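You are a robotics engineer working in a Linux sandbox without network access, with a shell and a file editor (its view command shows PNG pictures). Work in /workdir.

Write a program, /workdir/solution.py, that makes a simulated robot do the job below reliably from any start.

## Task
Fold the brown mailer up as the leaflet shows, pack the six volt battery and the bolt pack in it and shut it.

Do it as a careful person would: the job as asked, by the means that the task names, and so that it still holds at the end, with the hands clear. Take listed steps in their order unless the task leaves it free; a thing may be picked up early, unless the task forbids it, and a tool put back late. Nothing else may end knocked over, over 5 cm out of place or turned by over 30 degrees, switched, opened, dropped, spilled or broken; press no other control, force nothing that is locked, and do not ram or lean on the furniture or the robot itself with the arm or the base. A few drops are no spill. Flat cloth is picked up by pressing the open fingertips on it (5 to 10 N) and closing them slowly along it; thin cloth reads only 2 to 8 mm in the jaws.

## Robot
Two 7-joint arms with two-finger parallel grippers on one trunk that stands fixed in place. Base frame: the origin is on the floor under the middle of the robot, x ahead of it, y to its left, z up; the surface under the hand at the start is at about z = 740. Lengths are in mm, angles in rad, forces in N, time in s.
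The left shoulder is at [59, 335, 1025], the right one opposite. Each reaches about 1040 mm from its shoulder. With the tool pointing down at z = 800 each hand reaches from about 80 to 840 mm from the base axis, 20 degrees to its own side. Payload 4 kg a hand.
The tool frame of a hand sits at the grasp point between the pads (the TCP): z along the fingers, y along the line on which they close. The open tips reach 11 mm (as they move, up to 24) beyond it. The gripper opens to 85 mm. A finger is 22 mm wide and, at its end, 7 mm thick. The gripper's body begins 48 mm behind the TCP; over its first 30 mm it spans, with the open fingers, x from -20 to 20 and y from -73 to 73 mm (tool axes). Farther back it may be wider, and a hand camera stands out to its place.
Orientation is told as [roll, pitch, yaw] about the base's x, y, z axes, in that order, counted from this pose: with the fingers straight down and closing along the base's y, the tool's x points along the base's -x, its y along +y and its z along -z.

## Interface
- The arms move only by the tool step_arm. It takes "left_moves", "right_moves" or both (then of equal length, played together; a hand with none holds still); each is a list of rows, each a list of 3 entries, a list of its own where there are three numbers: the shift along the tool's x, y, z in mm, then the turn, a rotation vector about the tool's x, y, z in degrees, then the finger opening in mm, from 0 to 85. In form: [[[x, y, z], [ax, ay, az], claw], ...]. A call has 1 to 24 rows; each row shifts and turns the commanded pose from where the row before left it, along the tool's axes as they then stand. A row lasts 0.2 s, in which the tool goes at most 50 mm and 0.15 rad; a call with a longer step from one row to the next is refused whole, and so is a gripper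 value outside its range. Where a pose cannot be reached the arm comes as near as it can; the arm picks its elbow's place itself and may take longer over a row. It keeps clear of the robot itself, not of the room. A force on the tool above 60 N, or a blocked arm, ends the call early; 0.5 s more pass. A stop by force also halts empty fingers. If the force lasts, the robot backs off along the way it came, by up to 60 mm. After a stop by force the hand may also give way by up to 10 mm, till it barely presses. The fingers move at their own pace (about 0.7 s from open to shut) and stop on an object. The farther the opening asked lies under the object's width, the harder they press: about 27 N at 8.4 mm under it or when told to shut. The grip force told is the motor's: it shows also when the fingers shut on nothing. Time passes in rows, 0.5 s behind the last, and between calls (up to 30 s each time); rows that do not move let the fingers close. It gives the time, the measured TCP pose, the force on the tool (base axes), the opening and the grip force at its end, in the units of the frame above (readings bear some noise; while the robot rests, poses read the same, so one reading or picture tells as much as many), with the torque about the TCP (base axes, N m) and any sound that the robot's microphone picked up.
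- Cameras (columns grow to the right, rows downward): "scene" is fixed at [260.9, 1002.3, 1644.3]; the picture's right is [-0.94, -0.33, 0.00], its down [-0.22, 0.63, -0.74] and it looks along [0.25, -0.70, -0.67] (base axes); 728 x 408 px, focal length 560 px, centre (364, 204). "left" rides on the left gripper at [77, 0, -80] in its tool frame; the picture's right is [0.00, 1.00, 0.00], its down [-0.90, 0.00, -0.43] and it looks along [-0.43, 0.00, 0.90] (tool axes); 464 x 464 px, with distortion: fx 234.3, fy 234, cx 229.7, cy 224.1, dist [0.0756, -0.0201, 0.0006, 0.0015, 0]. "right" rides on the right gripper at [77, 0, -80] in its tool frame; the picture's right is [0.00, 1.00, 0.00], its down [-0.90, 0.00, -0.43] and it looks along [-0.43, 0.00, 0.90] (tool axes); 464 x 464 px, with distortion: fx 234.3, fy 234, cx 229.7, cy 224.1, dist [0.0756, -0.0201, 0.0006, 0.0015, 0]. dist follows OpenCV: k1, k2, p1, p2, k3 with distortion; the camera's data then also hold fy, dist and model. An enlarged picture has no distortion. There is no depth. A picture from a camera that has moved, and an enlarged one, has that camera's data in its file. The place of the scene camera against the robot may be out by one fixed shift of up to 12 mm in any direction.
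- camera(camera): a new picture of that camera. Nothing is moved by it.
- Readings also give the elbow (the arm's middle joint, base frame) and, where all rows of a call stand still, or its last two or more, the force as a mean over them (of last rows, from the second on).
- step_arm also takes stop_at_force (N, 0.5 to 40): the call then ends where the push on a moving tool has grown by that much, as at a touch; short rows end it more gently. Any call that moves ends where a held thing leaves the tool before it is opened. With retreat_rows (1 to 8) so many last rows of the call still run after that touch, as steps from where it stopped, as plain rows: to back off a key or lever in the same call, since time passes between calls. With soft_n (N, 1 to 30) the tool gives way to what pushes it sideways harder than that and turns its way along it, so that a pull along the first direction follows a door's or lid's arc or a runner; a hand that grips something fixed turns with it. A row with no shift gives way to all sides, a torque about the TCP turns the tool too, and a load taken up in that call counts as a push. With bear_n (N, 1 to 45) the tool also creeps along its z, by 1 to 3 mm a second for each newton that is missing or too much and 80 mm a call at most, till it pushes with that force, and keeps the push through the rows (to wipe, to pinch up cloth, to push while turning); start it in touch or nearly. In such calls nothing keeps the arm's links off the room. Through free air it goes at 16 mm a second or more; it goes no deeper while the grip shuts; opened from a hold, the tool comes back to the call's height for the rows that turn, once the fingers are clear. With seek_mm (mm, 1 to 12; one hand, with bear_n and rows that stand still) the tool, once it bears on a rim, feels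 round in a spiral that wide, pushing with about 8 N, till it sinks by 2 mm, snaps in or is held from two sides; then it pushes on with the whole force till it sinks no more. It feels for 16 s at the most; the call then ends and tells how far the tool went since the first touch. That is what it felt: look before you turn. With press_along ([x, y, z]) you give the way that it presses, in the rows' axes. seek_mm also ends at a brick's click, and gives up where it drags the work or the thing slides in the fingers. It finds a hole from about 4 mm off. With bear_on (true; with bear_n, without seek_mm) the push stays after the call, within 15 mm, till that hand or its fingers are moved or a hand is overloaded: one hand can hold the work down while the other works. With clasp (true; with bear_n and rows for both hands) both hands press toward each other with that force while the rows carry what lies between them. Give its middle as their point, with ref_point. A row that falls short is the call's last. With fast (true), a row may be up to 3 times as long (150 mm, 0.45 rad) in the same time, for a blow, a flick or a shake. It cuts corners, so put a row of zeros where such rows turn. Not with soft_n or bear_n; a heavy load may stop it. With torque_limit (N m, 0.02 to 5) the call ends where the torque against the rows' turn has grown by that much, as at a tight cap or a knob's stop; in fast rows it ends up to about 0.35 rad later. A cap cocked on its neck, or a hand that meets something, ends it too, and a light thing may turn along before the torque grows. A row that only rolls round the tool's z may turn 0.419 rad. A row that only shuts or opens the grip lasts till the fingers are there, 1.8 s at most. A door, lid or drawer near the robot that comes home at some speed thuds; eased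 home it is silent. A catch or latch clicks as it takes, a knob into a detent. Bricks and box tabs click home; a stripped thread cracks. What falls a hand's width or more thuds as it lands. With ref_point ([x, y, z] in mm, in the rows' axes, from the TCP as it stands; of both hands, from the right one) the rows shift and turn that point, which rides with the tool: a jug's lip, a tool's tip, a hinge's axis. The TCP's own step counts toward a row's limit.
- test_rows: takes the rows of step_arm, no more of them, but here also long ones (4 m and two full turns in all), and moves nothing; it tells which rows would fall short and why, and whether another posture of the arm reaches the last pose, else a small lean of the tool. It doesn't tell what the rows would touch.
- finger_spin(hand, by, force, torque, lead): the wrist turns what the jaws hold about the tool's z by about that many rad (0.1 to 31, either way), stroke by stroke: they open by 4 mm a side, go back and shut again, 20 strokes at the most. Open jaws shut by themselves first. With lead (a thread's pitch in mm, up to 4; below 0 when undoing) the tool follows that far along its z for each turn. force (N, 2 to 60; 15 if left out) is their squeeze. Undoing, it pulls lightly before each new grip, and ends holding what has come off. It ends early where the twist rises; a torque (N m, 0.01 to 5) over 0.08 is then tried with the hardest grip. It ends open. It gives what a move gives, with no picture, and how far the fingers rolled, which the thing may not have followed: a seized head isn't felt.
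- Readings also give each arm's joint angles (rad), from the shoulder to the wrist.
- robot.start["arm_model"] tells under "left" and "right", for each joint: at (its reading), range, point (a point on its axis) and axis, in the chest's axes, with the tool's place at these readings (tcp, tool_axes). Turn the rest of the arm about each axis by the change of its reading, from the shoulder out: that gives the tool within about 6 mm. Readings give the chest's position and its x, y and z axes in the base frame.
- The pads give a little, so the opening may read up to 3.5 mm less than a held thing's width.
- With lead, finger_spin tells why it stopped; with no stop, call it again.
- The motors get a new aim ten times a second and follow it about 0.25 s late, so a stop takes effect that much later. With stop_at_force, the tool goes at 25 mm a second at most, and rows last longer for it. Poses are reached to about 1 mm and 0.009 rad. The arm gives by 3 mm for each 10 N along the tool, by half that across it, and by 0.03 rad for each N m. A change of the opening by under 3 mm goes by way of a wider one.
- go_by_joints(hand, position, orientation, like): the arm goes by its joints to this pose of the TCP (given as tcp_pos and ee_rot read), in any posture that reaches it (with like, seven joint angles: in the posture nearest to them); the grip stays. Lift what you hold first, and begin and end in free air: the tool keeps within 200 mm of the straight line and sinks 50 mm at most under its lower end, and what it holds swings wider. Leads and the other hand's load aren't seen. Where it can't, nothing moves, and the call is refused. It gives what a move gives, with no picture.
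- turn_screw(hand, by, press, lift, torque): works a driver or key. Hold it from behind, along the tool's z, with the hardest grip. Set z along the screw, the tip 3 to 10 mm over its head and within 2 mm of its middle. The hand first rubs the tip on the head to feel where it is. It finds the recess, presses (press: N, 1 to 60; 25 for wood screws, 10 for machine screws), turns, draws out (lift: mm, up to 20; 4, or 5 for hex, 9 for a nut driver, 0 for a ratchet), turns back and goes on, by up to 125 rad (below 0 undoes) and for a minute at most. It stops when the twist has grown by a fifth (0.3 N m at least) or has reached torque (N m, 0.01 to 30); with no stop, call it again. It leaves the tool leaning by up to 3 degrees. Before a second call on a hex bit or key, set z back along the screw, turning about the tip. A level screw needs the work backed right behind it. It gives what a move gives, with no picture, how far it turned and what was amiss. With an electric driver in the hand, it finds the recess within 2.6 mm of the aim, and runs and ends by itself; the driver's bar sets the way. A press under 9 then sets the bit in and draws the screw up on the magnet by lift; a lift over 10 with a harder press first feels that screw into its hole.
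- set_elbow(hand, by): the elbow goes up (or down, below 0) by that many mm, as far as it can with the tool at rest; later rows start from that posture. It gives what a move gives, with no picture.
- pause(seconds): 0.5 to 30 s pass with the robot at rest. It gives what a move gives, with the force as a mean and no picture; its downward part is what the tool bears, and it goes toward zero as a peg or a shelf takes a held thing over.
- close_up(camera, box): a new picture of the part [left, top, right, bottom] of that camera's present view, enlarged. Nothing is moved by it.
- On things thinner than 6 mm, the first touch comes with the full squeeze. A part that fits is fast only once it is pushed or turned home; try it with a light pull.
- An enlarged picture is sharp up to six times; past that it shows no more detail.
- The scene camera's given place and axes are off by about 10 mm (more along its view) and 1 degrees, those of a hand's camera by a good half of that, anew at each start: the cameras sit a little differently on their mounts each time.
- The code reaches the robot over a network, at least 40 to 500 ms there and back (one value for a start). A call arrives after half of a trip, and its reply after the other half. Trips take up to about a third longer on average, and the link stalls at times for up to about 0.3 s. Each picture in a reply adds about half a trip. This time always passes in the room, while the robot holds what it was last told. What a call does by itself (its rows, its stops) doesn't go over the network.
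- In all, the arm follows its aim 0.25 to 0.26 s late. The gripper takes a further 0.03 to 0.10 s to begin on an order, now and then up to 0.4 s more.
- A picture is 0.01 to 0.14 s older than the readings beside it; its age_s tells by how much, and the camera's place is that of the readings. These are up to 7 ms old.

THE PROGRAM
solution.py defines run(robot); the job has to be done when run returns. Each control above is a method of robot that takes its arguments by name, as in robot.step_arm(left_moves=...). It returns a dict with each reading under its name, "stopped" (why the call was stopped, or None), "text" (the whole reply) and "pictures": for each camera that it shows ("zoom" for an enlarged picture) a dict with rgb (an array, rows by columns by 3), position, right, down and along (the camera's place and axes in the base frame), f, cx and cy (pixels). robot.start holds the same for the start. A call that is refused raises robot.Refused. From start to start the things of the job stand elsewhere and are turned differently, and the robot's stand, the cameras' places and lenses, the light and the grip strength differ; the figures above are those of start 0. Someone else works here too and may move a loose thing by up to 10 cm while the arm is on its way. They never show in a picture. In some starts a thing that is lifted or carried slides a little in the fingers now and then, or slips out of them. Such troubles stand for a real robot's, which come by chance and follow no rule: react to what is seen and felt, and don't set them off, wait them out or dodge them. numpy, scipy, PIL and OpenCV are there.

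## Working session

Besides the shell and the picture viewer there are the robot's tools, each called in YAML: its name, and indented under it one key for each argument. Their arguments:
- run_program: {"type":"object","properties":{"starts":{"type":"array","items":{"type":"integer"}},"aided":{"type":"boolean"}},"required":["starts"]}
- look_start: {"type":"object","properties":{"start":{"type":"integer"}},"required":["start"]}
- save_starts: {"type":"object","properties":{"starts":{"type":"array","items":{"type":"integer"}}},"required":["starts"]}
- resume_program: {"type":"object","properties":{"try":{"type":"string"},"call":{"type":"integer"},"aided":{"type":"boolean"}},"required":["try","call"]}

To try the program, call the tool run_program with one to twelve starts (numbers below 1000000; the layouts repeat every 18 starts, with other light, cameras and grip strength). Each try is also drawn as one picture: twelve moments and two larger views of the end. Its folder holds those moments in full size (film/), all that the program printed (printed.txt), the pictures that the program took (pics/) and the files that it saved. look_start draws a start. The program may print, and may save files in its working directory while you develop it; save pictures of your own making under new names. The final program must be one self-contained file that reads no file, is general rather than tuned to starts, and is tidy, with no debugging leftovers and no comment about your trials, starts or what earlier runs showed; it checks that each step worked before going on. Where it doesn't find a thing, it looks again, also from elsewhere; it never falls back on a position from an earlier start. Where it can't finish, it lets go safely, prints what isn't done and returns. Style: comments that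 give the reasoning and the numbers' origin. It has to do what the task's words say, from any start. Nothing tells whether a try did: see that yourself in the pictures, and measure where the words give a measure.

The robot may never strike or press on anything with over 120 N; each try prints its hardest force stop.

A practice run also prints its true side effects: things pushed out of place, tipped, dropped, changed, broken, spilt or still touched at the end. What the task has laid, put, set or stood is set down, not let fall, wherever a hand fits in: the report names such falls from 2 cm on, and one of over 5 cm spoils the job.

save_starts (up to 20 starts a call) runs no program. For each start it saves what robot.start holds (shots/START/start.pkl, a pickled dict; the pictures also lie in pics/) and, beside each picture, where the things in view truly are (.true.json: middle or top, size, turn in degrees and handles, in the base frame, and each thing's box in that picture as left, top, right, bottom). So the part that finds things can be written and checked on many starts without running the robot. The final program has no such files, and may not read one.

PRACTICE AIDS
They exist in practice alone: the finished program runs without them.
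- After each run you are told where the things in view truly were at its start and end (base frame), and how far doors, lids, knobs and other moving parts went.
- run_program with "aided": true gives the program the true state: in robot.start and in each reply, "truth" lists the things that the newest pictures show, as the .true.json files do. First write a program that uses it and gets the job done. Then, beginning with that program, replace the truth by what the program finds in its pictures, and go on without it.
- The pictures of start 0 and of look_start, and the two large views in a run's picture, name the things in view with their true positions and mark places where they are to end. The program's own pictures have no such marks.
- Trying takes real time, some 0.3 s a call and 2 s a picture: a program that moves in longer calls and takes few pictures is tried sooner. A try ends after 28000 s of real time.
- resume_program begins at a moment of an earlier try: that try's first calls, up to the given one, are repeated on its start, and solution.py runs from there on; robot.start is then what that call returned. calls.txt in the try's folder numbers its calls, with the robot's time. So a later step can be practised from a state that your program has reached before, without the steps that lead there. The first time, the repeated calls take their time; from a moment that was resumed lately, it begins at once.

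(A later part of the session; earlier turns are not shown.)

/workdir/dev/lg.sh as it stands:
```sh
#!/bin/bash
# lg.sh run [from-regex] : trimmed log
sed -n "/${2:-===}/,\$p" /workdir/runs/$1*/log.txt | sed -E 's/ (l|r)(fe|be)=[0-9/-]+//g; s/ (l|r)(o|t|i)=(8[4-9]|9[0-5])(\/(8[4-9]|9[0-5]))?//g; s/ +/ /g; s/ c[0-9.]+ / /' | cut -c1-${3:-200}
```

```bash
cd /workdir; grep -n "astride" runs/037_start4/solution.py; sed -n '/^def astride_lid/,/^def [b-z]/p' runs/037_start4/solution.py; grep -n "def shut" runs/037_start4/solution.py; awk '/def shut/{c++} c>=1' runs/037_start4/solution.py | awk 'BEGIN{p=1} /def steps/{p=0} /^def shut|^def lower|^def astride/{p=1} p' | head -80; tail -50 runs/037_start4/solution.py
```

```text
545:def astride_side(angle):
569:def astride_lid(lid, tuck, slack=0):
971:        self.work(hand, shifted(astride_side(60), 85 * X), still=2)
972:        self.work(hand, astride_side(60), step=20)
974:        self.work(hand, *[astride_side(a) for a in range(75, 151, 15)], step=20)
1100:        self.travel({LEFT: self.at(shifted(astride_lid(50, 100, 14), 110 * Z))})
1101:        self.go(LEFT, self.at(astride_lid(50, 100, 14)), self.at(astride_lid(50, 100, 3)))
1109:            self.go(LEFT, self.at(astride_lid(lid, tuck)))
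def astride_lid(lid, tuck, slack=0):
    """Open fingers with one tip on the lid and one on the tuck flap."""
    a, b = on_lid(lid, 60, 1.5), on_tuck(lid, tuck, 38, 1.5)
    R = rot(X, np.degrees(np.arctan2(a[2] - b[2], a[1] - b[1]))) @ ACROSS
    return tip_at((a + b) / 2 - 10 * X, R, np.linalg.norm(a - b) + slack)


# Inner corners of the blank that face each other, each with the way out of it: beside
# a front ear, and across from it beside the back ear or between wing and tuck flap.
NOTCH_PAIRS = [((vec(140.3 * s, -55.5, 0), vec(s, -1, 0)), other) for s in (-1, 1)
               for other in ((vec(-140.3 * s, 55.5, 0), vec(-s, 1, 0)), (vec(-78 * s, 221.8, 0), vec(-s, 0.7, 0)))]
# Angle of the flap, and how the hand leans outward and to the front there so that
# its knuckles clear the other panels. Back ears are pushed lower than front ears.
EAR_WAYS = {"back ear": (1, 20, [(-45, 55, -10), (-20, 55, -5), (0, 55, 0), (20, 55, 5), (40, 55, 10),
                                 (60, 50, 20), (80, 42, 27), (100, 32, 30), (120, 22, 30), (140, 12, 30),
                                 (155, 5, 30), (168, 5, 30)]),
            "front ear": (-1, 32, [(-45, 15, 10), (-20, 15, 10), (0, 15, 10), (30, 20, 5), (60, 20, 0),
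                                   (90, 20, 0), (120, 15, -5), (140, 10, -8), (152, 5, -10), (162, 5, -10)])}
# The same for a wing, and where its crease is: the lid gives way backward under the push.
WING_WAY = [(-30, 55, -8, 58), (-10, 55, -4, 54), (10, 55, 0, 50), (30, 55, 8, 48), (50, 52, 15, 48),
            (70, 46, 22, 50), (90, 38, 27, 53), (110, 28, 28, 56), (130, 18, 25, 60), (145, 10, 22, 62),
            (156, 5, 20, 62)]


# ----------------------------------------------------------------------------
# The job
# ----------------------------------------------------------------------------

class Job(Arms):
    def __init__(self, robot):
        super().__init__(robot)
        # The mounting errors as the robot's description gives them, with room to spare.
        self.cameras = {h: Camera(NAME[h], vec(8, 8, 8, 0.6, 0.6, 0.6)) for h in NAME}
        self.cameras["scene"] = Camera("scene", vec(12, 12, 15, 1.2, 1.2, 1.2))
        self.scene = View(self.cameras["scene"], robot.start["pictures"]["scene"])
        self.mailer = Mailer()
        self.items = {LEFT: Thing("battery", "green", (97, 49, 24)),
                      RIGHT: Thing("bolt pack", "yellow", (66, 40, 18))}

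    def at(self, pose, side=1):
        return self.mailer.frame.pose(pose, side)

    def work(self, hand, *way, **options):
        """Takes a hand through poses at its own end of the mailer."""
        return self.go(hand, *[self.at(pose, hand) for pose in way], **options)

    def rise(self, hand, by, opening=None):
        self.go(hand, shifted(self.aim[hand], by * Z, opening))

    # ---- looking ----

    def hand_view(self, hand):
        name = NAME[hand]
        return View(self.cameras[hand], self.robot.camera(camera=name)["pictures"][name])

    def scene_view(self, points, margin):
        pixels = self.scene.project(points)[0]
        box = np.clip([pixels.min(axis=0) - margin, pixels.max(axis=0) + margin], 0, self.scene.size)
        picture = self.robot.close_up(camera="scene", box=box.astype(int).ravel().tolist())["pictures"]["zoom"]
        return View(self.cameras["scene"], picture)

    def views(self, thing):
        corners = np.vstack(thing.solids(thing.state))
        return [self.hand_view(h) for h in NAME] + [self.scene_view(corners, 20)]

    def look(self, *doubts):
        """Updates the mailer from new pictures. Each doubt is a crease and the angles it may have."""
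        mailer, state = self.mailer, self.mailer.state
        spread = dict.fromkeys(PANELS, 3) | {crease: 12 for crease, _ in doubts}
        spread |= {"x": 10, "y": 10, "yaw": 5, "base": 0.01}
        views = self.views(mailer)
        for lost in (False, True):
            if lost:
                near = np.arange(-130, 131, 8)
                search(mailer, views, state["x"] + near, state["y"] + near, state["yaw"] + np.arange(-48, 49, 6))
            for crease, angles in doubts:
                # A flap that is hidden keeps its expected angle: each degree off costs 8 pixels.
                state[crease] = max([state[crease], *angles], key=lambda angle: (
                    support(mailer, views, state | {crease: angle}) - 8 * abs(angle - state[crease])))
            self.unsure = fit(mailer, views, spread)
            if misfit(mailer, views) < 0.04:
                return state
        raise Failed("the mailer does not look as it should")

    def survey(self):
        """Finds everything, and with the flat blank as a target the cameras' mounting errors.

        Pictures from opposite sides tell a camera's error from the blank's place."""
        blank = self.mailer
        for h in NAME:
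            self.repose(h, (vec(450, -h * 260, 1120), DOWN))
        for attempt in range(3):
            views = []
            for x, y, z, yaw in ((470, 210, 1060, 180), (450, 240, 1090, 90), (450, 260, 1120, 0)):
                self.travel({h: (vec(x, -h * y, z), rot(Z, -h * yaw) @ DOWN, 85) for h in NAME})
                views += [self.hand_view(h) for h in NAME]
            views.append(self.scene_view(prism(rectangle(200, 800, -300, 300), TABLE, TABLE), 0))
            search(blank, views[-3:], range(250, 780, 16), range(-300, 301, 16), range(0, 360, 10))
            spread = {"x": 30, "y": 30, "yaw": 20}
            fit(blank, views, spread, gates=(24, 16, 12, 10))
            fit(blank, views, spread, list(self.cameras.values()))
            for item in self.items.values():
                search(item, views[-3:], range(180, 800, 10), range(-600, 601, 10), range(0, 180, 30))
                fit(item, views[-3:], spread)
            if max(misfit(blank, [view], 0) for view in views[:-1]) < 0.04 and misfit(blank, views) < 0.02:
                return self.map_table(views)
        raise Failed("the flat mailer was not found")

    def map_table(self, views):
        """Notes the free table, its near edge and the foot of the leaflet's stand."""
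        self.cells = np.moveaxis(np.mgrid[100:900:5, -640:640:5, TABLE:TABLE + 1][..., 0], 0, 2)
        free = np.any([view.sample(view.table | np.any(list(view.mask.values()), axis=0), self.cells)
                       for view in views], axis=0)
        # Closing takes out the dark rims and labels of the things themselves.
        self.free = cv2.morphologyEx(np.uint8(free), cv2.MORPH_CLOSE, np.ones((3, 3), np.uint8)) > 0
        for item in self.items.values():
            self.free |= np.linalg.norm(self.cells - item.frame.origin, axis=2) < 60
        x, middle = self.cells[:, 0, 0], self.free[:, abs(self.cells[0, :, 1]) < 300].mean(axis=1)
        self.near_edge = x[np.argmax(middle > 0.8)]
        self.far_edge = x[np.argmax((middle < 0.85) & (x > self.near_edge + 300) | (x == x[-1]))]

    # ---- the two things to pack ----

    def grasp_pose(self, hand, lean):
        """Across the item's width, the tips 6 over the table and so clear of the flat card."""
        frame = self.items[hand].frame
        yaw = -hand * (-hand * frame.yaw % 180)
        return tip_at(frame.origin + 6 * Z, rot(Z, yaw) @ rot(Y, -lean) @ DOWN, self.items[hand].size[1])

    def find(self, hand):
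        """Looks for the hand's item round its last place, then over the whole table."""
        item, near = self.items[hand], np.arange(-120, 121, 8)
        xs, ys = item.state["x"] + near, item.state["y"] + near
        views = [self.hand_view(hand)]
        for high in ((450, 300), (450, 120), None):
            search(item, views, xs, ys, range(0, 180, 20))
            unsure = fit(item, views, {"x": 20, "y": 20, "yaw": 20})
            if misfit(item, views) < 0.1 and max(unsure.values()) < 4:
                return
            if high:
                self.rise(hand, max(0, 1020 - self.aim[hand][0][2]))
                self.travel({hand: (vec(high[0], -hand * high[1], 1100), DOWN, 85)})
                views = self.views(item)
                xs, ys = range(180, 800, 10), range(-600, 601, 10)
        raise Failed(f"the {item.name} was not found")

    def holds(self, hand):
        return abs(self.gap(hand) - self.items[hand].size[1]) < 7

    def pick(self, hand, lean):
        item = self.items[hand]
        for attempt in range(8):
            hover = backed(self.grasp_pose(hand, lean), 55, 85)
            self.travel({hand: shifted(hover, 70 * Z)})
            self.go(hand, hover)
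            self.find(hand)
            grasp = self.grasp_pose(hand, lean)
            if np.linalg.norm(backed(grasp, 55)[0] - self.aim[hand][0]) > 15:
                continue
            self.travel({hand: backed(grasp, 38, item.size[1] + 28)})
            if not self.go(hand, backed(grasp, 0, item.size[1] + 28), stop_at_force=8):
                self.grip(hand, 0)
                if self.holds(hand):
                    return
                self.grip(hand, 85)
            self.rise(hand, 60)
        raise Failed(f"the {item.name} could not be gripped")

    def parking_place(self, hand):
        """The nearest free spot beyond the 251 that the blank sweeps as it turns."""
        room = cv2.distanceTransform(np.uint8(self.free), cv2.DIST_L2, 5) * 5
        spots = self.cells[(room > 75) & (-hand * self.cells[..., 1] > 420) & (self.cells[..., 0] < 620)]
        spots = spots[np.linalg.norm(spots - self.mailer.frame.point(44 * Y), axis=1) > 325]
        if not len(spots):
            raise Failed(f"no room to put the {self.items[hand].name} aside")
        return spots[np.linalg.norm(spots - self.items[hand].frame.origin, axis=1).argmin()]

    def make_room(self):
        """Puts both items aside, carried just over the card."""
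        for hand, item in self.items.items():
            for attempt in range(5):
                spot = self.parking_place(hand)
                if np.linalg.norm(spot - item.frame.origin) < 30:
                    break
                self.pick(hand, 0)
                self.rise(hand, 10)
                down = tip_at(spot + 6 * Z, rot(Z, -hand * 20) @ DOWN, item.size[1])
                self.travel({hand: shifted(down, 10 * Z, 0)})
                self.go(hand, shifted(down, -Z, 0), stop_at_force=3)
                self.grip(hand, 85)
                self.rise(hand, 90)
                item.state.update(x=spot[0], y=spot[1])
                self.find(hand)
            else:
                raise Failed(f"the {item.name} could not be put aside")

    # ---- front and back wall ----

    def stand_by(self, *hands):
        for hand in hands:
            self.rise(hand, max(0, 900 - self.aim[hand][0][2]))
        self.travel({h: (vec(self.mailer.state["x"] - 30, -h * 290, 1030), DOWN, 85) for h in hands})

    def press(self, hand, pose, newtons, stay=True):
        """Comes down on the card at a pose that just touches it, and bears on it."""
        self.go(hand, shifted(pose, 25 * Z), shifted(pose, 2 * Z))
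        self.bear(hand, newtons, rows=7, stay=stay)

    def lay_blank_across(self):
        """Slides the blank round until its front wall points to the left.

        Then each hand meets one long wall from its own side. Card slips under a
        fingertip as easily as on the table, so it is caged by two opposite notches.
        It turns about the middle of its enclosing circle, 44 behind that of the base."""
        goal = Frame(min(480, self.far_edge - 275), 44, 180)
        for attempt in range(8):
            self.stand_by(LEFT, RIGHT)
            self.look()
            frame = self.mailer.frame
            need, end = wrap(goal.yaw - frame.yaw), goal.point(44 * Y)
            shift = end - frame.point(44 * Y)
            if abs(need) < 7 and np.linalg.norm(shift) < 20:
                return
            # The line between the hands stays within 55 degrees of the shoulders'.
            strokes = []
            for pair in NOTCH_PAIRS:
                right, left = sorted(pair, key=lambda notch: frame.point(notch[0])[1])
                line = frame.R @ (left[0] - right[0])
                slant = np.degrees(np.arctan2(-line[0], line[1]))
                if abs(slant) < 55:
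                    turn = np.clip(need, -55 - slant, 55 - slant)
                    strokes.append((abs(turn) - abs(slant) / 100, turn, {LEFT: left, RIGHT: right}))
            _, turn, notches = max(strokes, key=lambda stroke: stroke[0])

            def tips(clear):
                return {h: frame.point(corner + clear * way) for h, (corner, way) in notches.items()}

            R = {h: rot(Z, -h * 20) @ DOWN for h in NAME}
            self.travel({h: tip_at(p + 90 * Z, R[h]) for h, p in tips(19).items()})
            self.move({h: [tip_at(p + 4 * Z, R[h])] for h, p in tips(19).items()})
            self.move({h: [self.aim[h]] for h in NAME}, still=8, bear_n=2.5)
            # A tip's corners reach 13.3 from its middle.
            ways = {}
            for h, p in tips(13).items():
                caged = vec(*p[:2], self.aim[h][0][2])
                arc = [end + rot(Z, a) @ (caged + shift - end) for a in np.linspace(0, turn, int(abs(turn) / 5) + 2)]
                ways[h] = [(point, R[h], 0) for point in [caged] + arc]
            self.move(ways, step=20, bear_n=2.5)
            for h in NAME:
                self.settle(h)
            self.move({h: [shifted(self.aim[h], 170 * Z)] for h in NAME})
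            place = end - rot(Z, frame.yaw + turn) @ (44 * Y)
            self.mailer.state.update(x=place[0], y=place[1], yaw=frame.yaw + turn)
        raise Failed("the blank could not be turned")

    def lift_front_edge(self, newtons):
        """Lifts the front wall by friction: a fingertip pushes on its 3 mm edge and rises on its arc."""
        R = leaning(Y, 0)
        beside = self.at(tip_at((20, -138, 3), R))          # x = 20 is next to the thumb notch
        self.go(LEFT, shifted(beside, 27 * Z), beside)
        self.go(LEFT, shifted(beside, -8 * Z), step=4, stop_at_force=2)
        start, way = shifted(self.aim[LEFT], -0.6 * Z), self.mailer.frame.R @ Y
        path = [shifted(start, way * d) for d in (0, 3, 6, 6, 6, 6, 6, 6)]
        path += [shifted(start, way * (6 + 68 * (1 - cos(a))) + Z * 68 * sin(a)) for a in (2, *range(5, 51, 5))]
        self.go(LEFT, *path, bear_n=newtons, press_along=X.tolist())
        self.settle(LEFT)
        self.go(LEFT, *[shifted(self.aim[LEFT], 3 * Z - way * d) for d in (10, 45)])
< truncated lines 276-370 >
...le, 35, rot(X, front) @ rot(Y, out) @ UPRIGHT)
                   for angle, out, front in leans]
            self.work(hand, backed(way[0], 110))
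            self.work(hand, *way, step=20)
            self.pause(8)
            middle = vec(35, 0, way[-1][0][2] + 5)
            self.work(hand, (middle, way[-1][1], 0), (middle + vec(0, -20, 110), UPRIGHT, 0))
            self.mailer.state[name, hand] = 92
        self.watch(hand)
        self.look(*[((name, hand), range(0, 130, 10)) for name in EAR_WAYS])

    def fold_all_ears(self):
        self.fold_ears(RIGHT)
        self.let_go(LEFT, 50)
        self.watch(LEFT)
        self.hold_front(RIGHT)
        self.fold_ears(LEFT)

    def right_back_wall(self, hand):
        """Pushes the lid upright by its wing; folding the ears has tipped it back."""
        behind = 90 + 140 / np.tan(np.radians(min(self.mailer.state["back"], 85)))
        self.work(hand, *[tip_at(p, FROM_SIDE) for p in ((185, 0, 150), (185, behind, 140), (120, behind, 140))])
        self.work(hand, tip_at((120, 58, 140), FROM_SIDE), step=15)
        self.work(hand, *[tip_at(p, FROM_SIDE) for p in ((120, 80, 140), (200, 80, 140))])

    def raise_side(self, hand):
        """The other hand tips the box until a finger fits under the flat side, which is then stood up."""
        frame, held, crease = self.mailer.frame, self.aim[-hand], vec(93.3, 0, 1.5)
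        self.work(hand, *[tip_at(p, FROM_SIDE) for p in ((200, 0, 150), (265, 0, 60), (255, 0, 14))])
        self.go(-hand, turned(held, frame.point(-94 * hand * X), frame.R @ Y, -11 * hand))
        self.work(hand, tip_at((212, 0, 14), FROM_SIDE))
        self.move({hand: [self.at(behind_wall(crease, -X, 22, 120, FROM_SIDE), hand)], -hand: [held]})
        self.bear(-hand, 12)
        self.mailer.state["outer", hand] = 20
        self.look((("outer", hand), range(0, 40, 4)))
        self.work(hand, *[behind_wall(crease, -X, a, 120, FROM_SIDE) for a in (35, 50, 65, 80)],
                  *[behind_inner_wall(a, 50) for a in range(0, 111, 15)], step=20)
        self.work(hand, behind_inner_wall(75, 55), behind_inner_wall(45, 55), tip_at((170, 0, 120), FROM_SIDE))

    def lock_side(self, hand):
        """Rolls the inner wall over the ears between open fingers and pushes its tabs into their slots."""
        self.work(hand, shifted(astride_side(60), 85 * X), still=2)
        self.work(hand, astride_side(60), step=20)
        self.bear(-hand, 28)
        self.work(hand, *[astride_side(a) for a in range(75, 151, 15)], step=20)
        clicks = self.clicks
        for opening, z in ((26, 18), (22, 21), (18, 25), (14, 29), (10, 33), (5, 35), (0, 38)):
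            self.work(hand, tip_at((95 - max(opening, 10) / 2, 0, z), UPRIGHT, opening))
        for attempt in range(3):
            self.work(hand, tip_at((90, 0, 20), UPRIGHT), step=6)
            self.grip(hand, 40)
            self.work(hand, tip_at((90, 0, 100), UPRIGHT, 40))
            self.work(hand, tip_at((89, 0, 90), UPRIGHT), tip_at((89, 0, 76), UPRIGHT))
            self.bear(hand, 20, rows=6, stay=False)
            self.rise(hand, 30)
            if self.clicks > clicks:
                self.mailer.state.update({(name, hand): 90 for name in ("outer", "top", "inner")})
                return
            self.work(hand, tip_at((85, 0, 100), UPRIGHT, 50), tip_at((85, 0, 35), UPRIGHT, 50))
            self.work(hand, tip_at((90, 0, 40), UPRIGHT))
            self.grip(hand, 0)
        raise Failed(f"the {NAME[hand]} side did not click home")

    def hold_side(self, hand, lean):
        R = rot(X, lean) @ UPRIGHT
        pinch = tip_at((90, -10, 38), R, 10)
        self.travel({hand: self.at(backed(pinch, 90, 40), hand)})
        self.work(hand, backed(pinch, 0, 40))
        self.grip(hand, 0)

    def fold_left_side(self):
        self.right_back_wall(LEFT)
        self.raise_side(LEFT)
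        self.lock_side(LEFT)

    def fold_right_side(self):
        self.let_go(RIGHT, 50)
        self.watch(RIGHT)
        self.look()
        self.hold_side(LEFT, 0)
        self.look()
        self.raise_side(RIGHT)
        self.lock_side(RIGHT)
        self.let_go(LEFT)
        self.travel({h: self.at(WATCH, h) for h in NAME})
        self.look()

    # ---- packing ----

    def slip(self, hand):
        """How far the held item sits toward the lid from the fingers' middle, and how it has tipped."""
        item, tip, frame = self.items[hand], self.tip(hand), self.mailer.frame
        item.state.update(x=tip[0], y=tip[1], z=tip[2] - TABLE - 6, yaw=frame.yaw + 90, pitch=0)
        fit(item, [self.hand_view(hand)], {"x": 10, "y": 1, "z": 3, "pitch": 8}, gates=(30, 20, 14, 10, 7, 5, 4, 3))
        off, pitch = frame.local(item.frame.origin)[1] - frame.local(tip)[1], item.state["pitch"]
        item.state.update(z=0, pitch=0)
        return off, pitch

    def pack(self, hand):
        """Lays an item across the box, against the back wall so that the tuck flap has room.

        The hand leans away from the lid and from the near side wall."""
        item = self.items[hand]
        x, lean = {LEFT: (25, 5), RIGHT: (42, 14)}[hand]
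        level = rot(X, 8) @ UPRIGHT
        R, width = rot(Y, -lean) @ level, item.size[1]

        def carried(point, R):
            return tip_at(point, R, width)[:2] + (0,)

        self.pick(hand, 8)
        self.rise(hand, 12)
        self.travel({hand: self.at(carried((215, 0, 18), level), hand)})
        self.work(hand, carried((200, -10, 100), level))
        self.look()
        off, pitch = self.slip(hand)
        log('slip', off, pitch)
        y, z = 1 - off, 9 + sin(lean) * width / 2
        self.work(hand, carried((x, y - 10, 100), R), carried((x, y, 88), R))
        self.work(hand, carried((x, y, z + 12), R), carried((x, y + 5, z + 6), R), carried((x, y + 5, z - 4), R), stop_at_force=3)
        log('at', self.mailer.frame.local(self.tip(hand)))
        self.grip(hand, width + 8)
        self.settle(hand)
        self.go(hand, backed(self.aim[hand], 130))
        view = self.hand_view(hand)
        place = self.mailer.frame.point((x * hand, 4, 0))
        item.state.update(x=place[0], y=place[1], z=3)
        fit(item, [view], {"x": 10, "y": 10, "yaw": 10})
        log('packed', self.mailer.frame.local(item.frame.origin), misfit(item, [view]))
        self.watch(hand)
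        self.look()

    # ---- the lid ----

    def fold_wing(self, hand):
        way = [behind_flap(vec(82, y, 115), 1, angle, 38, rot(X, front) @ rot(Y, out) @ UPRIGHT)
               for angle, out, front, y in WING_WAY]
        self.hold_side(-hand, 30)
        self.bear(-hand, 20)
        self.look()
        self.work(hand, (vec(215, 0, 170), way[0][1], 0), backed(way[0], 70), way[0])
        self.work(hand, *way, step=20)
        self.pause(4)
        self.work(hand, (vec(25, 20, way[-1][0][2] + 5), way[-1][1], 0), (vec(20, -50, 220), UPRIGHT, 0))
        self.mailer.state["wing", hand] = 92
        self.watch(hand)
        self.look((("wing", hand), range(0, 130, 8)))

    def fold_wings(self):
        self.fold_wing(LEFT)
        self.let_go(RIGHT)
        self.watch(RIGHT)
        self.look()
        self.fold_wing(RIGHT)

    def lower_lid(self):
        """Bends the tuck flap by its end and lowers the lid with it."""
        self.travel({RIGHT: self.at(shifted(tuck_pinch(0, 0, 45), 110 * X))})
        self.work(RIGHT, tuck_pinch(0, 0, 45))
        self.grip(RIGHT, 0)
        self.work(RIGHT, *[tuck_pinch(0, a) for a in np.linspace(0, 96, 13)])
        self.let_go(LEFT)
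        self.watch(LEFT)
        self.mailer.state.update(tuck=92)
        self.look(("tuck", range(60, 110, 5)))
        self.work(RIGHT, *[tuck_pinch(a, 96) for a in np.linspace(0, 50, 8)])
        self.mailer.state.update(lid=50)
        self.look(("lid", range(30, 70, 5)))

    def shut(self):
        self.travel({LEFT: self.at(shifted(astride_lid(50, 100, 14), 110 * Z))})
        self.go(LEFT, self.at(astride_lid(50, 100, 14)), self.at(astride_lid(50, 100, 3)))
        self.grip(RIGHT, 14)
        self.go(RIGHT, backed(self.aim[RIGHT], 60), shifted(backed(self.aim[RIGHT], 130, 0), 40 * Z))
        self.look(("tuck", range(60, 120, 5)), ("lid", range(30, 70, 5)))
        self.travel({RIGHT: self.at(tip_at((170, 95, 110), FROM_SIDE))})
        self.work(RIGHT, *[tip_at(p, FROM_SIDE) for p in ((130, 95, 35), (0, 95, 35), (0, 67, 35))])
        self.look(("tuck", range(60, 120, 5)), ("lid", range(30, 70, 5)))
        for lid, tuck in ((50, 103), (50, 110), (50, 116), (55, 116), (60, 116), (65, 114), (70, 110)):
            self.go(LEFT, self.at(astride_lid(lid, tuck)))
        self.mailer.state.update(lid=68, tuck=112)
        self.look(("tuck", range(60, 120, 5)), ("lid", range(50, 80, 5)))
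        self.go(LEFT, *[self.at(tip_at(on_lid(a, 62, 1.5) + vec(-10, -39, 0), ACROSS, 78)) for a in (70, 77, 84, 90)], step=15)
        self.bear(LEFT, 14, rows=6)
        self.work(RIGHT, *[tip_at(p, FROM_SIDE) for p in ((0, 95, 35), (130, 95, 35), (200, 95, 140))])
        self.pause(8)
        self.rise(LEFT, 100)
        self.travel({h: self.at(WATCH, h) for h in NAME})
        self.mailer.state.update(lid=90, tuck=90)
        self.look(("lid", range(40, 95, 5)), ("tuck", range(40, 120, 5)))

    def steps(self):
        return [("finding the things", self.survey),
                ("making room", self.make_room),
                ("laying the blank ready", self.lay_blank_across),
                ("folding the front wall", self.fold_front),
                ("folding the back wall", self.fold_back),
                ("turning the mailer", self.face_front),
                ("folding the ears", self.fold_all_ears),
                ("folding the left side", self.fold_left_side),
                ("folding the right side", self.fold_right_side),
                ("packing the battery", lambda: self.pack(LEFT)),
                ("packing the bolt pack", lambda: self.pack(RIGHT)),
                ("folding the lid's wings", self.fold_wings),
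                ("lowering the lid", self.lower_lid),
                ("shutting the lid", self.shut)]


# ======== development hooks (never part of the final program) ========
import pickle, os, sys, time, traceback
np.set_printoptions(precision=1, suppress=True, linewidth=250)
_src = open('/workdir/dev/v1.py').read()
exec(_src[_src.index('def overlay'):_src.index("if __name__")])
_LOG = open('log.txt', 'w', buffering=1)
_S = {'n': 0, 'truth': {}, 'live': {}, 't': 0, 'looks': 0}
def log(*a): print(f"[{_S['n']} {_S['t']:.0f}s]", *a, file=_LOG)
1099:    def shut(self):
    def shut(self):
        self.travel({LEFT: self.at(shifted(astride_lid(50, 100, 14), 110 * Z))})
        self.go(LEFT, self.at(astride_lid(50, 100, 14)), self.at(astride_lid(50, 100, 3)))
        self.grip(RIGHT, 14)
        self.go(RIGHT, backed(self.aim[RIGHT], 60), shifted(backed(self.aim[RIGHT], 130, 0), 40 * Z))
        self.look(("tuck", range(60, 120, 5)), ("lid", range(30, 70, 5)))
        self.travel({RIGHT: self.at(tip_at((170, 95, 110), FROM_SIDE))})
        self.work(RIGHT, *[tip_at(p, FROM_SIDE) for p in ((130, 95, 35), (0, 95, 35), (0, 67, 35))])
        self.look(("tuck", range(60, 120, 5)), ("lid", range(30, 70, 5)))
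        for lid, tuck in ((50, 103), (50, 110), (50, 116), (55, 116), (60, 116), (65, 114), (70, 110)):
            self.go(LEFT, self.at(astride_lid(lid, tuck)))
        self.mailer.state.update(lid=68, tuck=112)
        self.look(("tuck", range(60, 120, 5)), ("lid", range(50, 80, 5)))
        self.go(LEFT, *[self.at(tip_at(on_lid(a, 62, 1.5) + vec(-10, -39, 0), ACROSS, 78)) for a in (70, 77, 84, 90)], step=15)
        self.bear(LEFT, 14, rows=6)
        self.work(RIGHT, *[tip_at(p, FROM_SIDE) for p in ((0, 95, 35), (130, 95, 35), (200, 95, 140))])
        self.pause(8)
        self.rise(LEFT, 100)
        self.travel({h: self.at(WATCH, h) for h in NAME})
        self.mailer.state.update(lid=90, tuck=90)
        self.look(("lid", range(40, 95, 5)), ("tuck", range(40, 120, 5)))

        if abs(st[k]) > 3 or abs(t or 0) > 3: o += f" {short(k)}={st[k]:.0f}" + (f"/{t:.0f}" if t is not None else '')
    log(o)
_View = View
class View(_View):
    def __init__(s, c, p): super().__init__(c, p); s.pic = p
_views = Job.views
def views(j, thing): j.dbg = _views(j, thing); return j.dbg
Job.views = views
def save_overlay(j, name, things):
    ims = [cv2.resize(i, (i.shape[1] * 640 // i.shape[0], 640), interpolation=cv2.INTER_AREA) for i in overlay(j.dbg, [v.pic for v in j.dbg], things)]
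    cv2.imwrite(f'{name}.jpg', np.hstack(ims))
_look = Job.look
def look(j, *a, **k):
    _S['live'] = {}; before = dict(j.mailer.state); t0 = time.process_time()
    try: return _look(j, *a, **k)
    finally:
      report(j, f"look {sys._getframe(1).f_code.co_name} mf{misfit(j.mailer, j.dbg):.3f} u{max(j.unsure['x'], j.unsure['y']):.1f} c{time.process_time() - t0:.1f}")
      save_overlay(j, f"look{_S['n']:03d}", [j.mailer])
Job.look = look
_find = Job.find
def find(j, h, *a, **k):
    _S['live'] = {}; r = _find(j, h, *a, **k); it = j.items[h]; t = _S['live'].get({LEFT: 'six volt battery', RIGHT: 'bolt pack'}[h])
    log('find', it.name, it.frame.xyt, t and wrap(it.frame.xyt - vec(*t['centre'][:2], t['yaw']), 180)); return r
Job.find = find
def run(robot):
    p = Proxy(robot)
    if RESUME:
        j = Job.__new__(Job); d, S = pickle.load(open(RESUME, 'rb')); _S.update(S); j.__dict__.update(revive(d)); j.robot = p; first = S['stage']
    else: j = Job(p); first = 0
    for i, (name, step) in enumerate(j.steps()):
        if not first <= i < LAST: continue
        _S['stage'] = i; pickle.dump((freeze(j), _S), open(f'stage{i}.pkl', 'wb')); log(f'=== {i} {name}')
        try: step()
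        except Exception as e:
            log('FAILED', name, repr(e), '' if isinstance(e, Failed) else traceback.format_exc()); print('FAILED', name, repr(e)); return
        if i == 0:
            report(j, 'survey'); log('edges', j.near_edge, j.far_edge, *[c.error for c in j.cameras.values()]); cv2.imwrite('free.png', j.free.astype('u1') * 255)
    _S['stage'] = i + 1 if LAST > i else LAST; pickle.dump((freeze(j), _S), open(f"stage{_S['stage']}.pkl", 'wb')); log('=== end', _S['stage']); print('done')
def freeze(j):
    d = {k: v for k, v in j.__dict__.items() if k not in ('robot', 'dbg', 'scene', 'cameras', 'mailer', 'items')}
    d['reply'] = {k: v for k, v in j.reply.items() if k != 'pictures'}
    d['_'] = (j.scene.pic, {k: c.__dict__ for k, c in j.cameras.items()}, j.mailer.state, {h: i.__dict__ for h, i in j.items.items()})
    return d
def revive(d):
    pic, cams, st, its = d.pop('_')
    def mk(cls, v): o = cls.__new__(cls); o.__dict__.update(v); return o
    d['cameras'] = {k: mk(Camera, v) for k, v in cams.items()}; d['scene'] = View(d['cameras']['scene'], pic)
    d['mailer'] = Mailer(); d['mailer'].state.update(st); d['items'] = {h: mk(Thing, v) for h, v in its.items()}
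    return d
RESUME=None; LAST=99; VERBOSE=1
```

View /workdir/runs/037_start4/film.png

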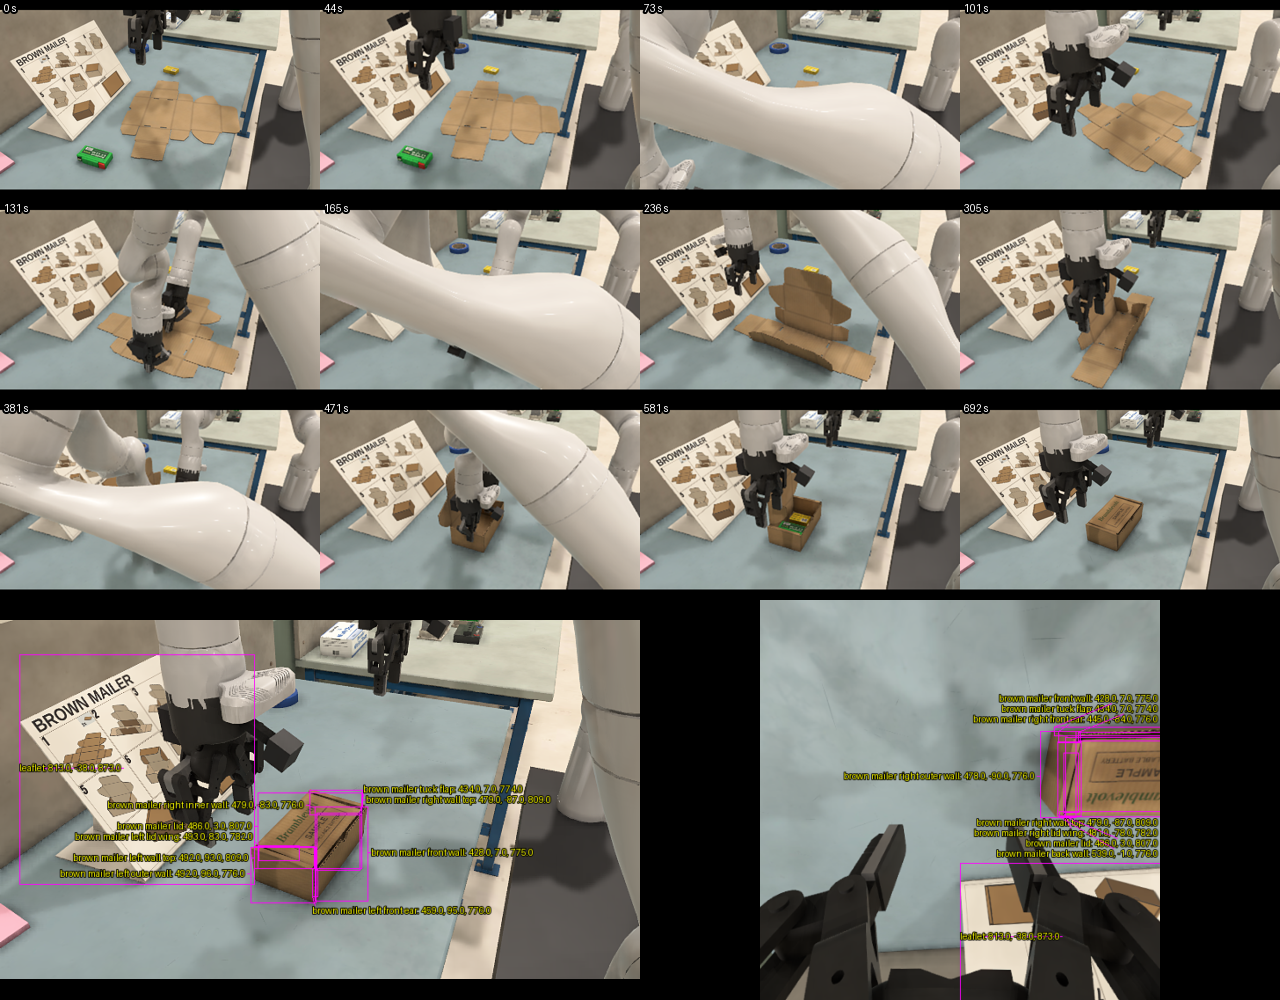

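```bash
cd /workdir; dev/lg.sh 040_start2 '=== 13' 200 | sed -n '14,48p'; echo; dev/lg.sh 040_start3 '=== 13' 200 | sed -n '18,40p'
```

```text
[433 755s] . grip r F[-0.8 0.4 1. ] g2.6 tip[ 55.3 58.9 209.4] 
[434 758s] . lower_lid r F[-3.7 3.3 0.8] g3.2 tip[ 55.9 17.4 171.1] 
[435 760s] . grip l F[-0.4 0.7 -0.2] g42.4 tip[-91.2 -10.1 29.5] 
[436 762s] . let_go l F[ 0.7 -0.5 -0.3] g42.4 tip[-92.5 -56.8 140.9] 
[437 765s] . watch l F[-0.3 0.1 0.1] g60.3 tip[-259.8 -41.6 240.3] 
[440 765s] look lower_lid mf0.000 [494.4 -12. -90.4] err[ 0.4 -1.2 0.2] tilt0 F=87/88 B=92/90 lid=0/3 tuck=95/92 lw=98/95 rw=94/94
[441 769s] . lower_lid r F[-0.3 -0.1 -0.5] g3.2 tip[ 58.3 -45.3 108.4] 
[444 769s] look lower_lid mf0.001 [501.9 -16.7 -90.8] err[ 0.5 -1.9 -0.1] tilt2 F=87/88 B=93/91 lid=48/48 tuck=93/94 lw=98/95 rw=94/94
[445 773s] . lower_lid l F[ 0.8 -0.4 -0.2] g0.0 tip[-68.9 3.5 187.5] 
[446 774s] . lower_lid l F[-1.2 -0.7 0.1] g0.0 tip[-35.8 1.6 128.4] 
[447 775s] . grip r F[-0.7 0.2 1.8] g14.0 tip[ 53.7 -52.9 109.6] 
[448 778s] . lower_lid r F[1.7 0.3 0. ] g0.0 tip[182.2 -51.6 168.9] 
[450 784s] . tuck_in r F[-0.3 0.3 -0.6] g0.0 tip[ 41.8 -86.7 169.3] |T lid=47 tuck=55 lw=95 rw=94 F=88 [505.2 -19.1 -86. ] t0
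[453 784s] look tuck_in mf0.000 [506.8 -19.8 -86. ] err[ 1.6 -0.6 0. ] tilt0 F=86/88 B=92/91 lid=46/47 tuck=54/55 lw=98/95 rw=94/94
[455 790s] . tuck_in r F[-1.6 -0.4 1. ] g0.0 tip[ 12.2 -52. 95.8] |T lid=52 tuck=89 lw=95 rw=94 F=88 [522.5 -12.9 -77.9] t0
[458 790s] look tuck_in mf0.014 [523.7 -13.5 -78.3] err[ 1.2 -0.6 -0.4] tilt0 F=77/88 B=92 lid=52/52 tuck=89/89 lw=98/95 rw=94/94
[460 795s] . tuck_in l F[1.7 0.5 0.6] g0.0 tip[-35.7 -8.6 107.7] r F[-2. -0.4 0.6] g0.0 tip[ 10.8 -57.1 82.3] |T lid=66 tuck=75 lw=95 rw=94 F=88 B=91 [540. -6. -70.6] t0
[462 797s] . tuck_in r F[0.6 0.1 0. ] g0.0 tip[ 10.9 -81.9 87. ] |T lid=66 tuck=55 lw=95 rw=94 F=88 B=91 [540. -6. -70.6] t0
[465 797s] look tuck_in mf0.004 [541.3 -6.5 -70.5] err[ 1.3 -0.5 0.1] tilt0 F=82/88 B=91/91 lid=66/66 tuck=53/55 lw=98/95 rw=94/94
[465 797s] FAILED shutting the lid Failed('the tuck flap missed the box') 
[466 801s] . let_go l F[-0.4 0.2 0.2] g0.0 tip[-80.3 -16.6 185.4] 
[467 803s] . let_go r F[-0.4 -0.6 0.2] g0.0 tip[ 30. -124.9 167.8] 
[468 804s] . inspect l F[ 0.1 -0.5 -0.2] g60.6 tip[-257.4 47.9 240.7] r F[ 0.2 -1.3 -0.8] g59.9 tip[ 232.2 -126.2 239.8] 
[471 804s] look inspect mf0.000 [541.3 -6.6 -70.6] err[ 1.3 -0.6 0. ] tilt0 F=88/88 B=91/91 lid=38/37 tuck=54/55 lw=103/95 rw=89/94
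[473 809s] . hold l F[-0.3 1.5 0.7] g40.4 tip[-91.3 -9.5 128.6] |T lid=46 tuck=55 lw=95 rw=94 F=88 B=91 [547.7 -24.3 -68.9] t0
[476 809s] look hold mf0.002 [549. -24.7 -69.1] err[ 1.3 -0.5 -0.3] tilt0 F=88/88 B=92/91 lid=46/46 tuck=53/55 lw=103/95 rw=89/94
[478 812s] . hold l F[0.4 2.1 2.2] g40.4 tip[-89.4 -9.1 90.4] |T lid=70 tuck=54 lw=95 rw=94 F=88 B=91 [561.9 -42.2 -68.8] t0
[479 815s] STOP pinch in row 2 (left hand): the force on the tool changed by as much as was asked; the c
[480 815s] . pinch l F[0.4 0.9 2.5] g40.4 tip[-89.6 -9.7 70.9] |T lid=84 tuck=46 lw=95 rw=94 F=88 B=91 [561.9 -42.2 -68.8] t0
[480 815s] FAILED shutting the lid Failed('the fingers met something on their way') 
[481 817s] . let_go l F[0.3 0.2 0. ] g40.7 tip[-90.5 -10. 160.6] 
[482 820s] . inspect l F[-0.3 -0.3 -0.3] g60.4 tip[-256.6 54.1 239.8] r F[-0.7 -1.2 -0.2] g59.9 tip[ 229.2 -130.1 240. ] 
[485 820s] look inspect mf0.001 [563.6 -42.9 -68.8] err[ 1.5 -0.8 -0. ] tilt0 F=88/88 B=92 lid=47/47 tuck=45/46 lw=103/95 rw=26/94
[487 825s] . hold l F[-0.7 0.3 -0.2] g40.6 tip[-89.8 -8.6 130.6] |T lid=49 tuck=46 lw=95 rw=94 F=88 B=91 [561.9 -42.2 -68.8] t0
[490 825s] look hold mf0.001 [563.5 -42.8 -68.7] err[ 1.5 -0.6 0.1] tilt0 F=88/88 B=92/91 lid=49/49 tuck=44/46 lw=103/95 rw=27/94

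[434 723s] . let_go l F[ 0. -1.3 0.2] g41.6 tip[-90.9 -57.7 140.6] 
[435 725s] . watch l F[-0.1 0.2 0.5] g60.5 tip[-259.3 -41.3 241.7] 
[438 725s] look lower_lid mf0.000 [481. -12.7 -90.7] err[ 0.8 -1. 0.3] tilt0 F=88/87 B=92/90 tuck=93/94 lw=92/92 rw=95/94
[439 729s] . lower_lid r F[ 0. -1. 0.1] g3.1 tip[ 56.4 -48. 108.8] 
[442 729s] look lower_lid mf0.001 [485.2 -13.8 -91. ] err[-0.7 -1.8 0.1] tilt2 F=87/87 B=91/91 lid=49/47 tuck=91/94 lw=92/92 rw=95/94
[443 733s] . lower_lid l F[-0.7 0.6 -0.7] g0.0 tip[-69.7 0.6 186.7] 
[444 734s] . lower_lid l F[-0.5 0.1 -0.4] g0.0 tip[-39.4 2.6 125.7] 
[445 735s] . grip r F[-0.8 0.5 2.1] g14.6 tip[ 55.3 -52.1 109.4] 
[446 737s] . lower_lid r F[-0.6 0.1 -0.7] g0.4 tip[186.4 -52.8 167.3] 
[448 742s] . tuck_in r F[ 0. -0.5 0.4] g0.4 tip[ 42.2 -83.9 170.8] |T lid=48 tuck=56 lw=92 rw=94 F=87 B=91 [487.9 -14.1 -87.7] t0
[451 742s] look tuck_in mf0.001 [487.9 -14.8 -87.7] err[-0. -0.8 0.1] tilt0 F=86/87 B=91/91 lid=48/48 tuck=55/56 lw=92/92 rw=95/94
[453 747s] . tuck_in r F[-3.5 -1. 1.1] g0.4 tip[ 11.7 -53.7 96.2] |T lid=51 tuck=92 lw=92 rw=94 F=87 B=91 [500. -9.4 -80.8] t0
[456 747s] look tuck_in mf0.004 [499.7 -10. -80.6] err[-0.3 -0.6 0.2] tilt0 F=86/87 B=91/91 lid=52/51 tuck=92/92 lw=92/92 rw=95/94
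[458 752s] . tuck_in l F[1.4 0.8 0.9] g0.0 tip[-33.2 -7.4 109.2] r F[-1.6 -0.6 0.7] g0.4 tip[ 10.5 -58. 82.8] |T lid=65 tuck=78 lw=92 rw=94 F=87 B=91 [514.3 -3.6 -73.7] t0
[460 754s] . tuck_in r F[ 0.4 -0.4 -0.3] g0.4 tip[ 10.4 -82.9 87.8] |T lid=65 tuck=55 lw=92 rw=94 F=87 B=91 [514.3 -3.6 -73.7] t0
[463 754s] look tuck_in mf0.003 [514.2 -4.6 -73.8] err[-0.2 -1. -0.1] tilt0 F=83/87 B=90/91 lid=66/65 tuck=55/55 lw=92/92 rw=95/94
[463 754s] FAILED shutting the lid Failed('the tuck flap missed the box') 
[464 758s] . let_go l F[0.3 0.1 0.3] g0.0 tip[-76.6 -13.2 186.9] 
[465 759s] . let_go r F[-0.5 0.7 -0.7] g0.4 tip[ 32.8 -125.7 167.9] 
[466 761s] . inspect l F[ 0. 0.5 -0.3] g60.3 tip[-262.3 32.7 242.3] r F[-0.1 -0.3 0.2] g60.0 tip[ 241.7 -107.6 240.8] 
[469 761s] look inspect mf0.000 [514.6 -4.6 -73.8] err[ 0. -1. -0.2] tilt0 F=88/87 B=91/91 lid=37/36 tuck=54/56 lw=92/92 rw=92/94
[471 764s] . hold l F[ 1.1 1.4 -0.2] g39.9 tip[-90.5 -8.4 127.3] |T lid=41 tuck=55 lw=92 rw=94 F=87 B=91 [528.3 -28. -72.5] t0
[474 764s] look hold mf0.003 [527.7 -28.3 -72.7] err[-0.5 -0.3 -0.2] tilt0 F=88/87 B=92/91 lid=40/41 tuck=56/55 lw=92/92 rw=92/94
```

```bash
cd /workdir; sed -n '/=== 5/,/=== 7/p' runs/040_start17/log.txt | grep -v "^\S* \S*   \. \(let_go\|watch\|inspect\)" | cut -c1-190 | head -60
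```

```text
[116 242s] === 5 folding the right ears
[117 250s]   . hold l F[-0.5  0.3  0.4] g50.2 tip[-83.  -64.  152.7] 
[120 250s] look hold mf0.000 c0.3 [486.   58.7 181.1] err[-0.8  0.7 -0.1] tilt0 F=73/72 B=91/90 lfe=-9/-8 lbe=-22/-21 rfe=-5/-8 rbe=-21
[121 254s]   . hold l F[0.3 0.  0.1] g50.2 tip[-58.1 -62.2  90.8] 
[122 257s]   . pinch l F[-0.3 -0.7 -0.1] g50.2 tip[-56.5 -53.   33.9] 
[123 259s]   . grip l F[-0.6 -1.   0.7] g3.0 tip[-55.5 -52.7  31.4] 
[126 259s] lookBAD hold mf0.067 c1.1 [486.   58.7 181.1] err[-2.1  1.5 -0. ] tilt0 F=73/90 B=91/87 lfe=-9/-8 lbe=-22/-21 rfe=-5/-8 rbe=-21
[126 259s] FAILED folding the right ears Failed('the mailer does not look as expected') 
[127 262s]   . grip l F[ 0.1 -0.4  0.2] g34.5 tip[-55.9 -52.7  32.6] 
[132 270s] look inspect mf0.001 c1.2 [487.9  57.1 181. ] err[-0.1 -0.1 -0.1] tilt0 F=83/83 B=88/87 lfe=-7/-8 lbe=-23/-21 rfe=-5/-8 rbe=-22/-21
[133 279s]   . hold l F[0.2 1.  1.1] g49.9 tip[-83.4 -61.7 149.2] 
[136 279s] look hold mf0.000 c0.3 [487.5  57.6 181. ] err[-0.5  0.6 -0.1] tilt0 F=83/83 B=88/87 lfe=-8/-8 lbe=-23/-21 rfe=-6/-8 rbe=-22
[137 282s]   . hold l F[-0.8 -0.5  0.8] g49.9 tip[-62.2 -63.8  91. ] 
[138 285s]   . pinch l F[ 0.7 -0.6 -0.5] g49.9 tip[-54.6 -52.6  35.2] 
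[139 287s]   . grip l F[ 0.5 -0.7 -0.2] g3.0 tip[-53.4 -52.7  31.8] 
[142 287s] look hold mf0.001 c0.3 [489.3  56.6 181.2] err[0.1 0.6 0. ] tilt0 F=90/90 B=87/85 lfe=-9/-8 lbe=-21/-21 rfe=-7/-8 rbe=-22
[143 292s]   . drag l F[ 0.4 -0.6  2.7] g3.0 tip[73.3  4.  31.4] 
[144 294s]   . grip l F[0.1 0.  0.8] g35.0 tip[-51.2 -53.9  31.6] 
[150 304s] look inspect mf0.000 c0.4 [470.1  -1.2 -90. ] err[-0.3 -0.  -0.1] tilt0 F=87 B=85 lfe=-8/-8 lbe=-23/-21 rfe=-8/-8 rbe=-22/-21
[151 311s]   . hold l F[-0.4 -0.6  0.6] g50.2 tip[-142.2  -55.   178.8] 
[152 315s]   . hold l F[-0.3 -0.3  0.2] g50.2 tip[-83.7 -62.4 150.3] 
[155 315s] look hold mf0.001 c0.3 [470.1  -1.6 -89.9] err[ 0.1 -0.4  0.1] tilt0 F=84/83 B=85/84 lfe=-8/-8 lbe=-23/-21 rfe=-9/-8 rbe=-22 rw=-4/0
[156 318s]   . hold l F[-0.1 -0.4 -0.4] g50.2 tip[-60.1 -59.9  93. ] 
[157 322s]   . pinch l F[0.2 0.1 0.7] g50.2 tip[-54.9 -54.6  35. ] 
[158 323s]   . grip l F[ 0.  -0.9  0.2] g2.9 tip[-53.7 -54.9  31.8] 
[161 323s] look hold mf0.001 c0.4 [468.6  -1.2 -89.9] err[-0.4 -0.4  0.1] tilt1 F=89/90 B=83/83 lfe=-7/-8 lbe=-24/-21 lw=-4/0 rfe=-7/-8 rbe=-22 rw=-4
[162 327s]   . fold_ears r F[0.1 0.4 0. ] g0.0 tip[192.5  95.3  84.2] 
[163 334s]   . fold_ears r F[-0.3  0.  -0.3] g0.0 tip[59.2 37.4 18.4] 
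[165 345s]   . fold_ears r F[-0.4  0.3 -0.1] g0.0 tip[ 35.5 -20.1 130.7] 
[166 347s]   . fold_ears r F[-0.7  0.7 -0.1] g0.0 tip[ 132.6 -106.8  138.2] 
[167 351s]   . fold_ears r F[1.2 0.3 0. ] g0.0 tip[ 60.7 -28.8  30.1] 
[169 362s]   . fold_ears r F[-0.4 -0.1 -0.4] g0.0 tip[ 31.8 -17.7 145.3] 
[171 365s]   . grip l F[ 0.4 -0.1  0.2] g34.8 tip[-53.9 -52.9  33. ] 
[177 376s] look inspect mf0.001 c0.6 [469.8  -0.2 -89.7] err[-0.2 -0.2  0.1] tilt0 F=88 B=80 lfe=-8/-8 lbe=-23/-21 rfe=92/95 rbe=94/93
[177 376s] === 6 folding the left ears
[178 383s]   . hold r F[-0.4 -0.1 -0.1] g50.5 tip[143.8 -54.7 178.7] 
[179 387s]   . hold r F[-0.3 -0.1  0.3] g50.5 tip[ 84.4 -62.6 149.9] 
[182 387s] look hold mf0.000 c0.3 [469.6  -0.5 -89.8] err[-0.5 -0.4  0.1] tilt0 F=84/83 B=79/78 lfe=-9/-8 lbe=-23 rfe=92/95 rbe=94/93
[183 390s]   . hold r F[-0.1 -0.6 -0.2] g50.5 tip[ 59.1 -60.5  91.9] 
[184 393s]   . pinch r F[-0.6  0.6  1.2] g50.5 tip[ 56.2 -54.8  36.3] 
[185 395s]   . grip r F[-0.4  0.2  1. ] g2.6 tip[ 54.7 -54.3  33.2] 
[188 395s] look hold mf0.001 c0.3 [468.6  -1.4 -89.8] err[-0.2 -0.3 -0.2] tilt0 F=91/90 B=79/78 lfe=-7/-8 lbe=-22/-21 rfe=92/95 rbe=94/93
[189 398s]   . fold_ears l F[ 0.6 -1.1 -0.7] g0.0 tip[-191.7   99.    81.6] 
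[190 405s]   . fold_ears l F[-1.3  0.1  0.2] g0.0 tip[-61.8  32.6  17.2] 
[192 416s]   . fold_ears l F[-0.3 -0.9 -0.5] g0.0 tip[-33.3 -17.7 131.5] 
[193 418s]   . fold_ears l F[-0.8 -0.1  0.7] g0.0 tip[-135.2 -111.7  138.2] 
[194 422s]   . fold_ears l F[ 0.8  0.9 -1.1] g0.0 tip[-59.5 -28.5  32.4] 
[196 433s]   . fold_ears l F[0.5 0.2 0.5] g0.0 tip[-37.2 -21.6 144.3] 
[198 437s]   . grip r F[ 0.7  0.6 -0.7] g34.6 tip[ 54.5 -53.3  34.2] 
[204 447s] look inspect mf0.000 c0.4 [469.3  -1.8 -89.9] err[-0.1 -0.4 -0. ] tilt0 F=91 B=83 lfe=92/94 lbe=-29/-28 rfe=92/95 rbe=94/93
[204 447s] FAILED folding the left ears Failed('an ear does not stay in') 
[208 450s] look inspect mf0.000 c1.5 [469.3  -1.7 -89.9] err[-0.1 -0.3 -0. ] tilt0 F=89 B=83 lfe=92/94 lbe=-29/-28 rfe=92/95 rbe=94/93
[209 458s]   . hold r F[-0.7 -0.2 -0.2] g50.3 tip[142.9 -56.4 179.9] 
[210 462s]   . hold r F[ 0.7 -0.6  0.2] g50.3 tip[ 84.8 -62.8 151.6] 
[213 462s] look hold mf0.000 c0.4 [469.1  -2.  -89.9] err[-0.1 -0.6 -0.1] tilt0 F=84/83 B=83/83 lfe=92/94 lbe=-28 rfe=92/95 rbe=95/93
[214 465s]   . hold r F[-0.6 -0.7  0.2] g50.3 tip[ 58.6 -63.5  88.5] 
[215 468s]   . pinch r F[0.7 0.7 0.4] g50.3 tip[ 55.4 -53.9  37.2] 
[216 469s]   . grip r F[ 0.6 -0.5 -0.7] g2.9 tip[ 54.2 -54.1  34. ] 
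[219 469s] look hold mf0.000 c0.3 [468.7  -2.4 -89.9] err[-0.4 -0.3 -0. ] tilt0 F=91/90 B=83/82 lfe=92/94 lbe=-28 rfe=92/95 rbe=95/93
[220 474s]   . fold_ears l F[-1.2 -0.2 -0.6] g0.0 tip[-192.7   97.3   84.5] 
```

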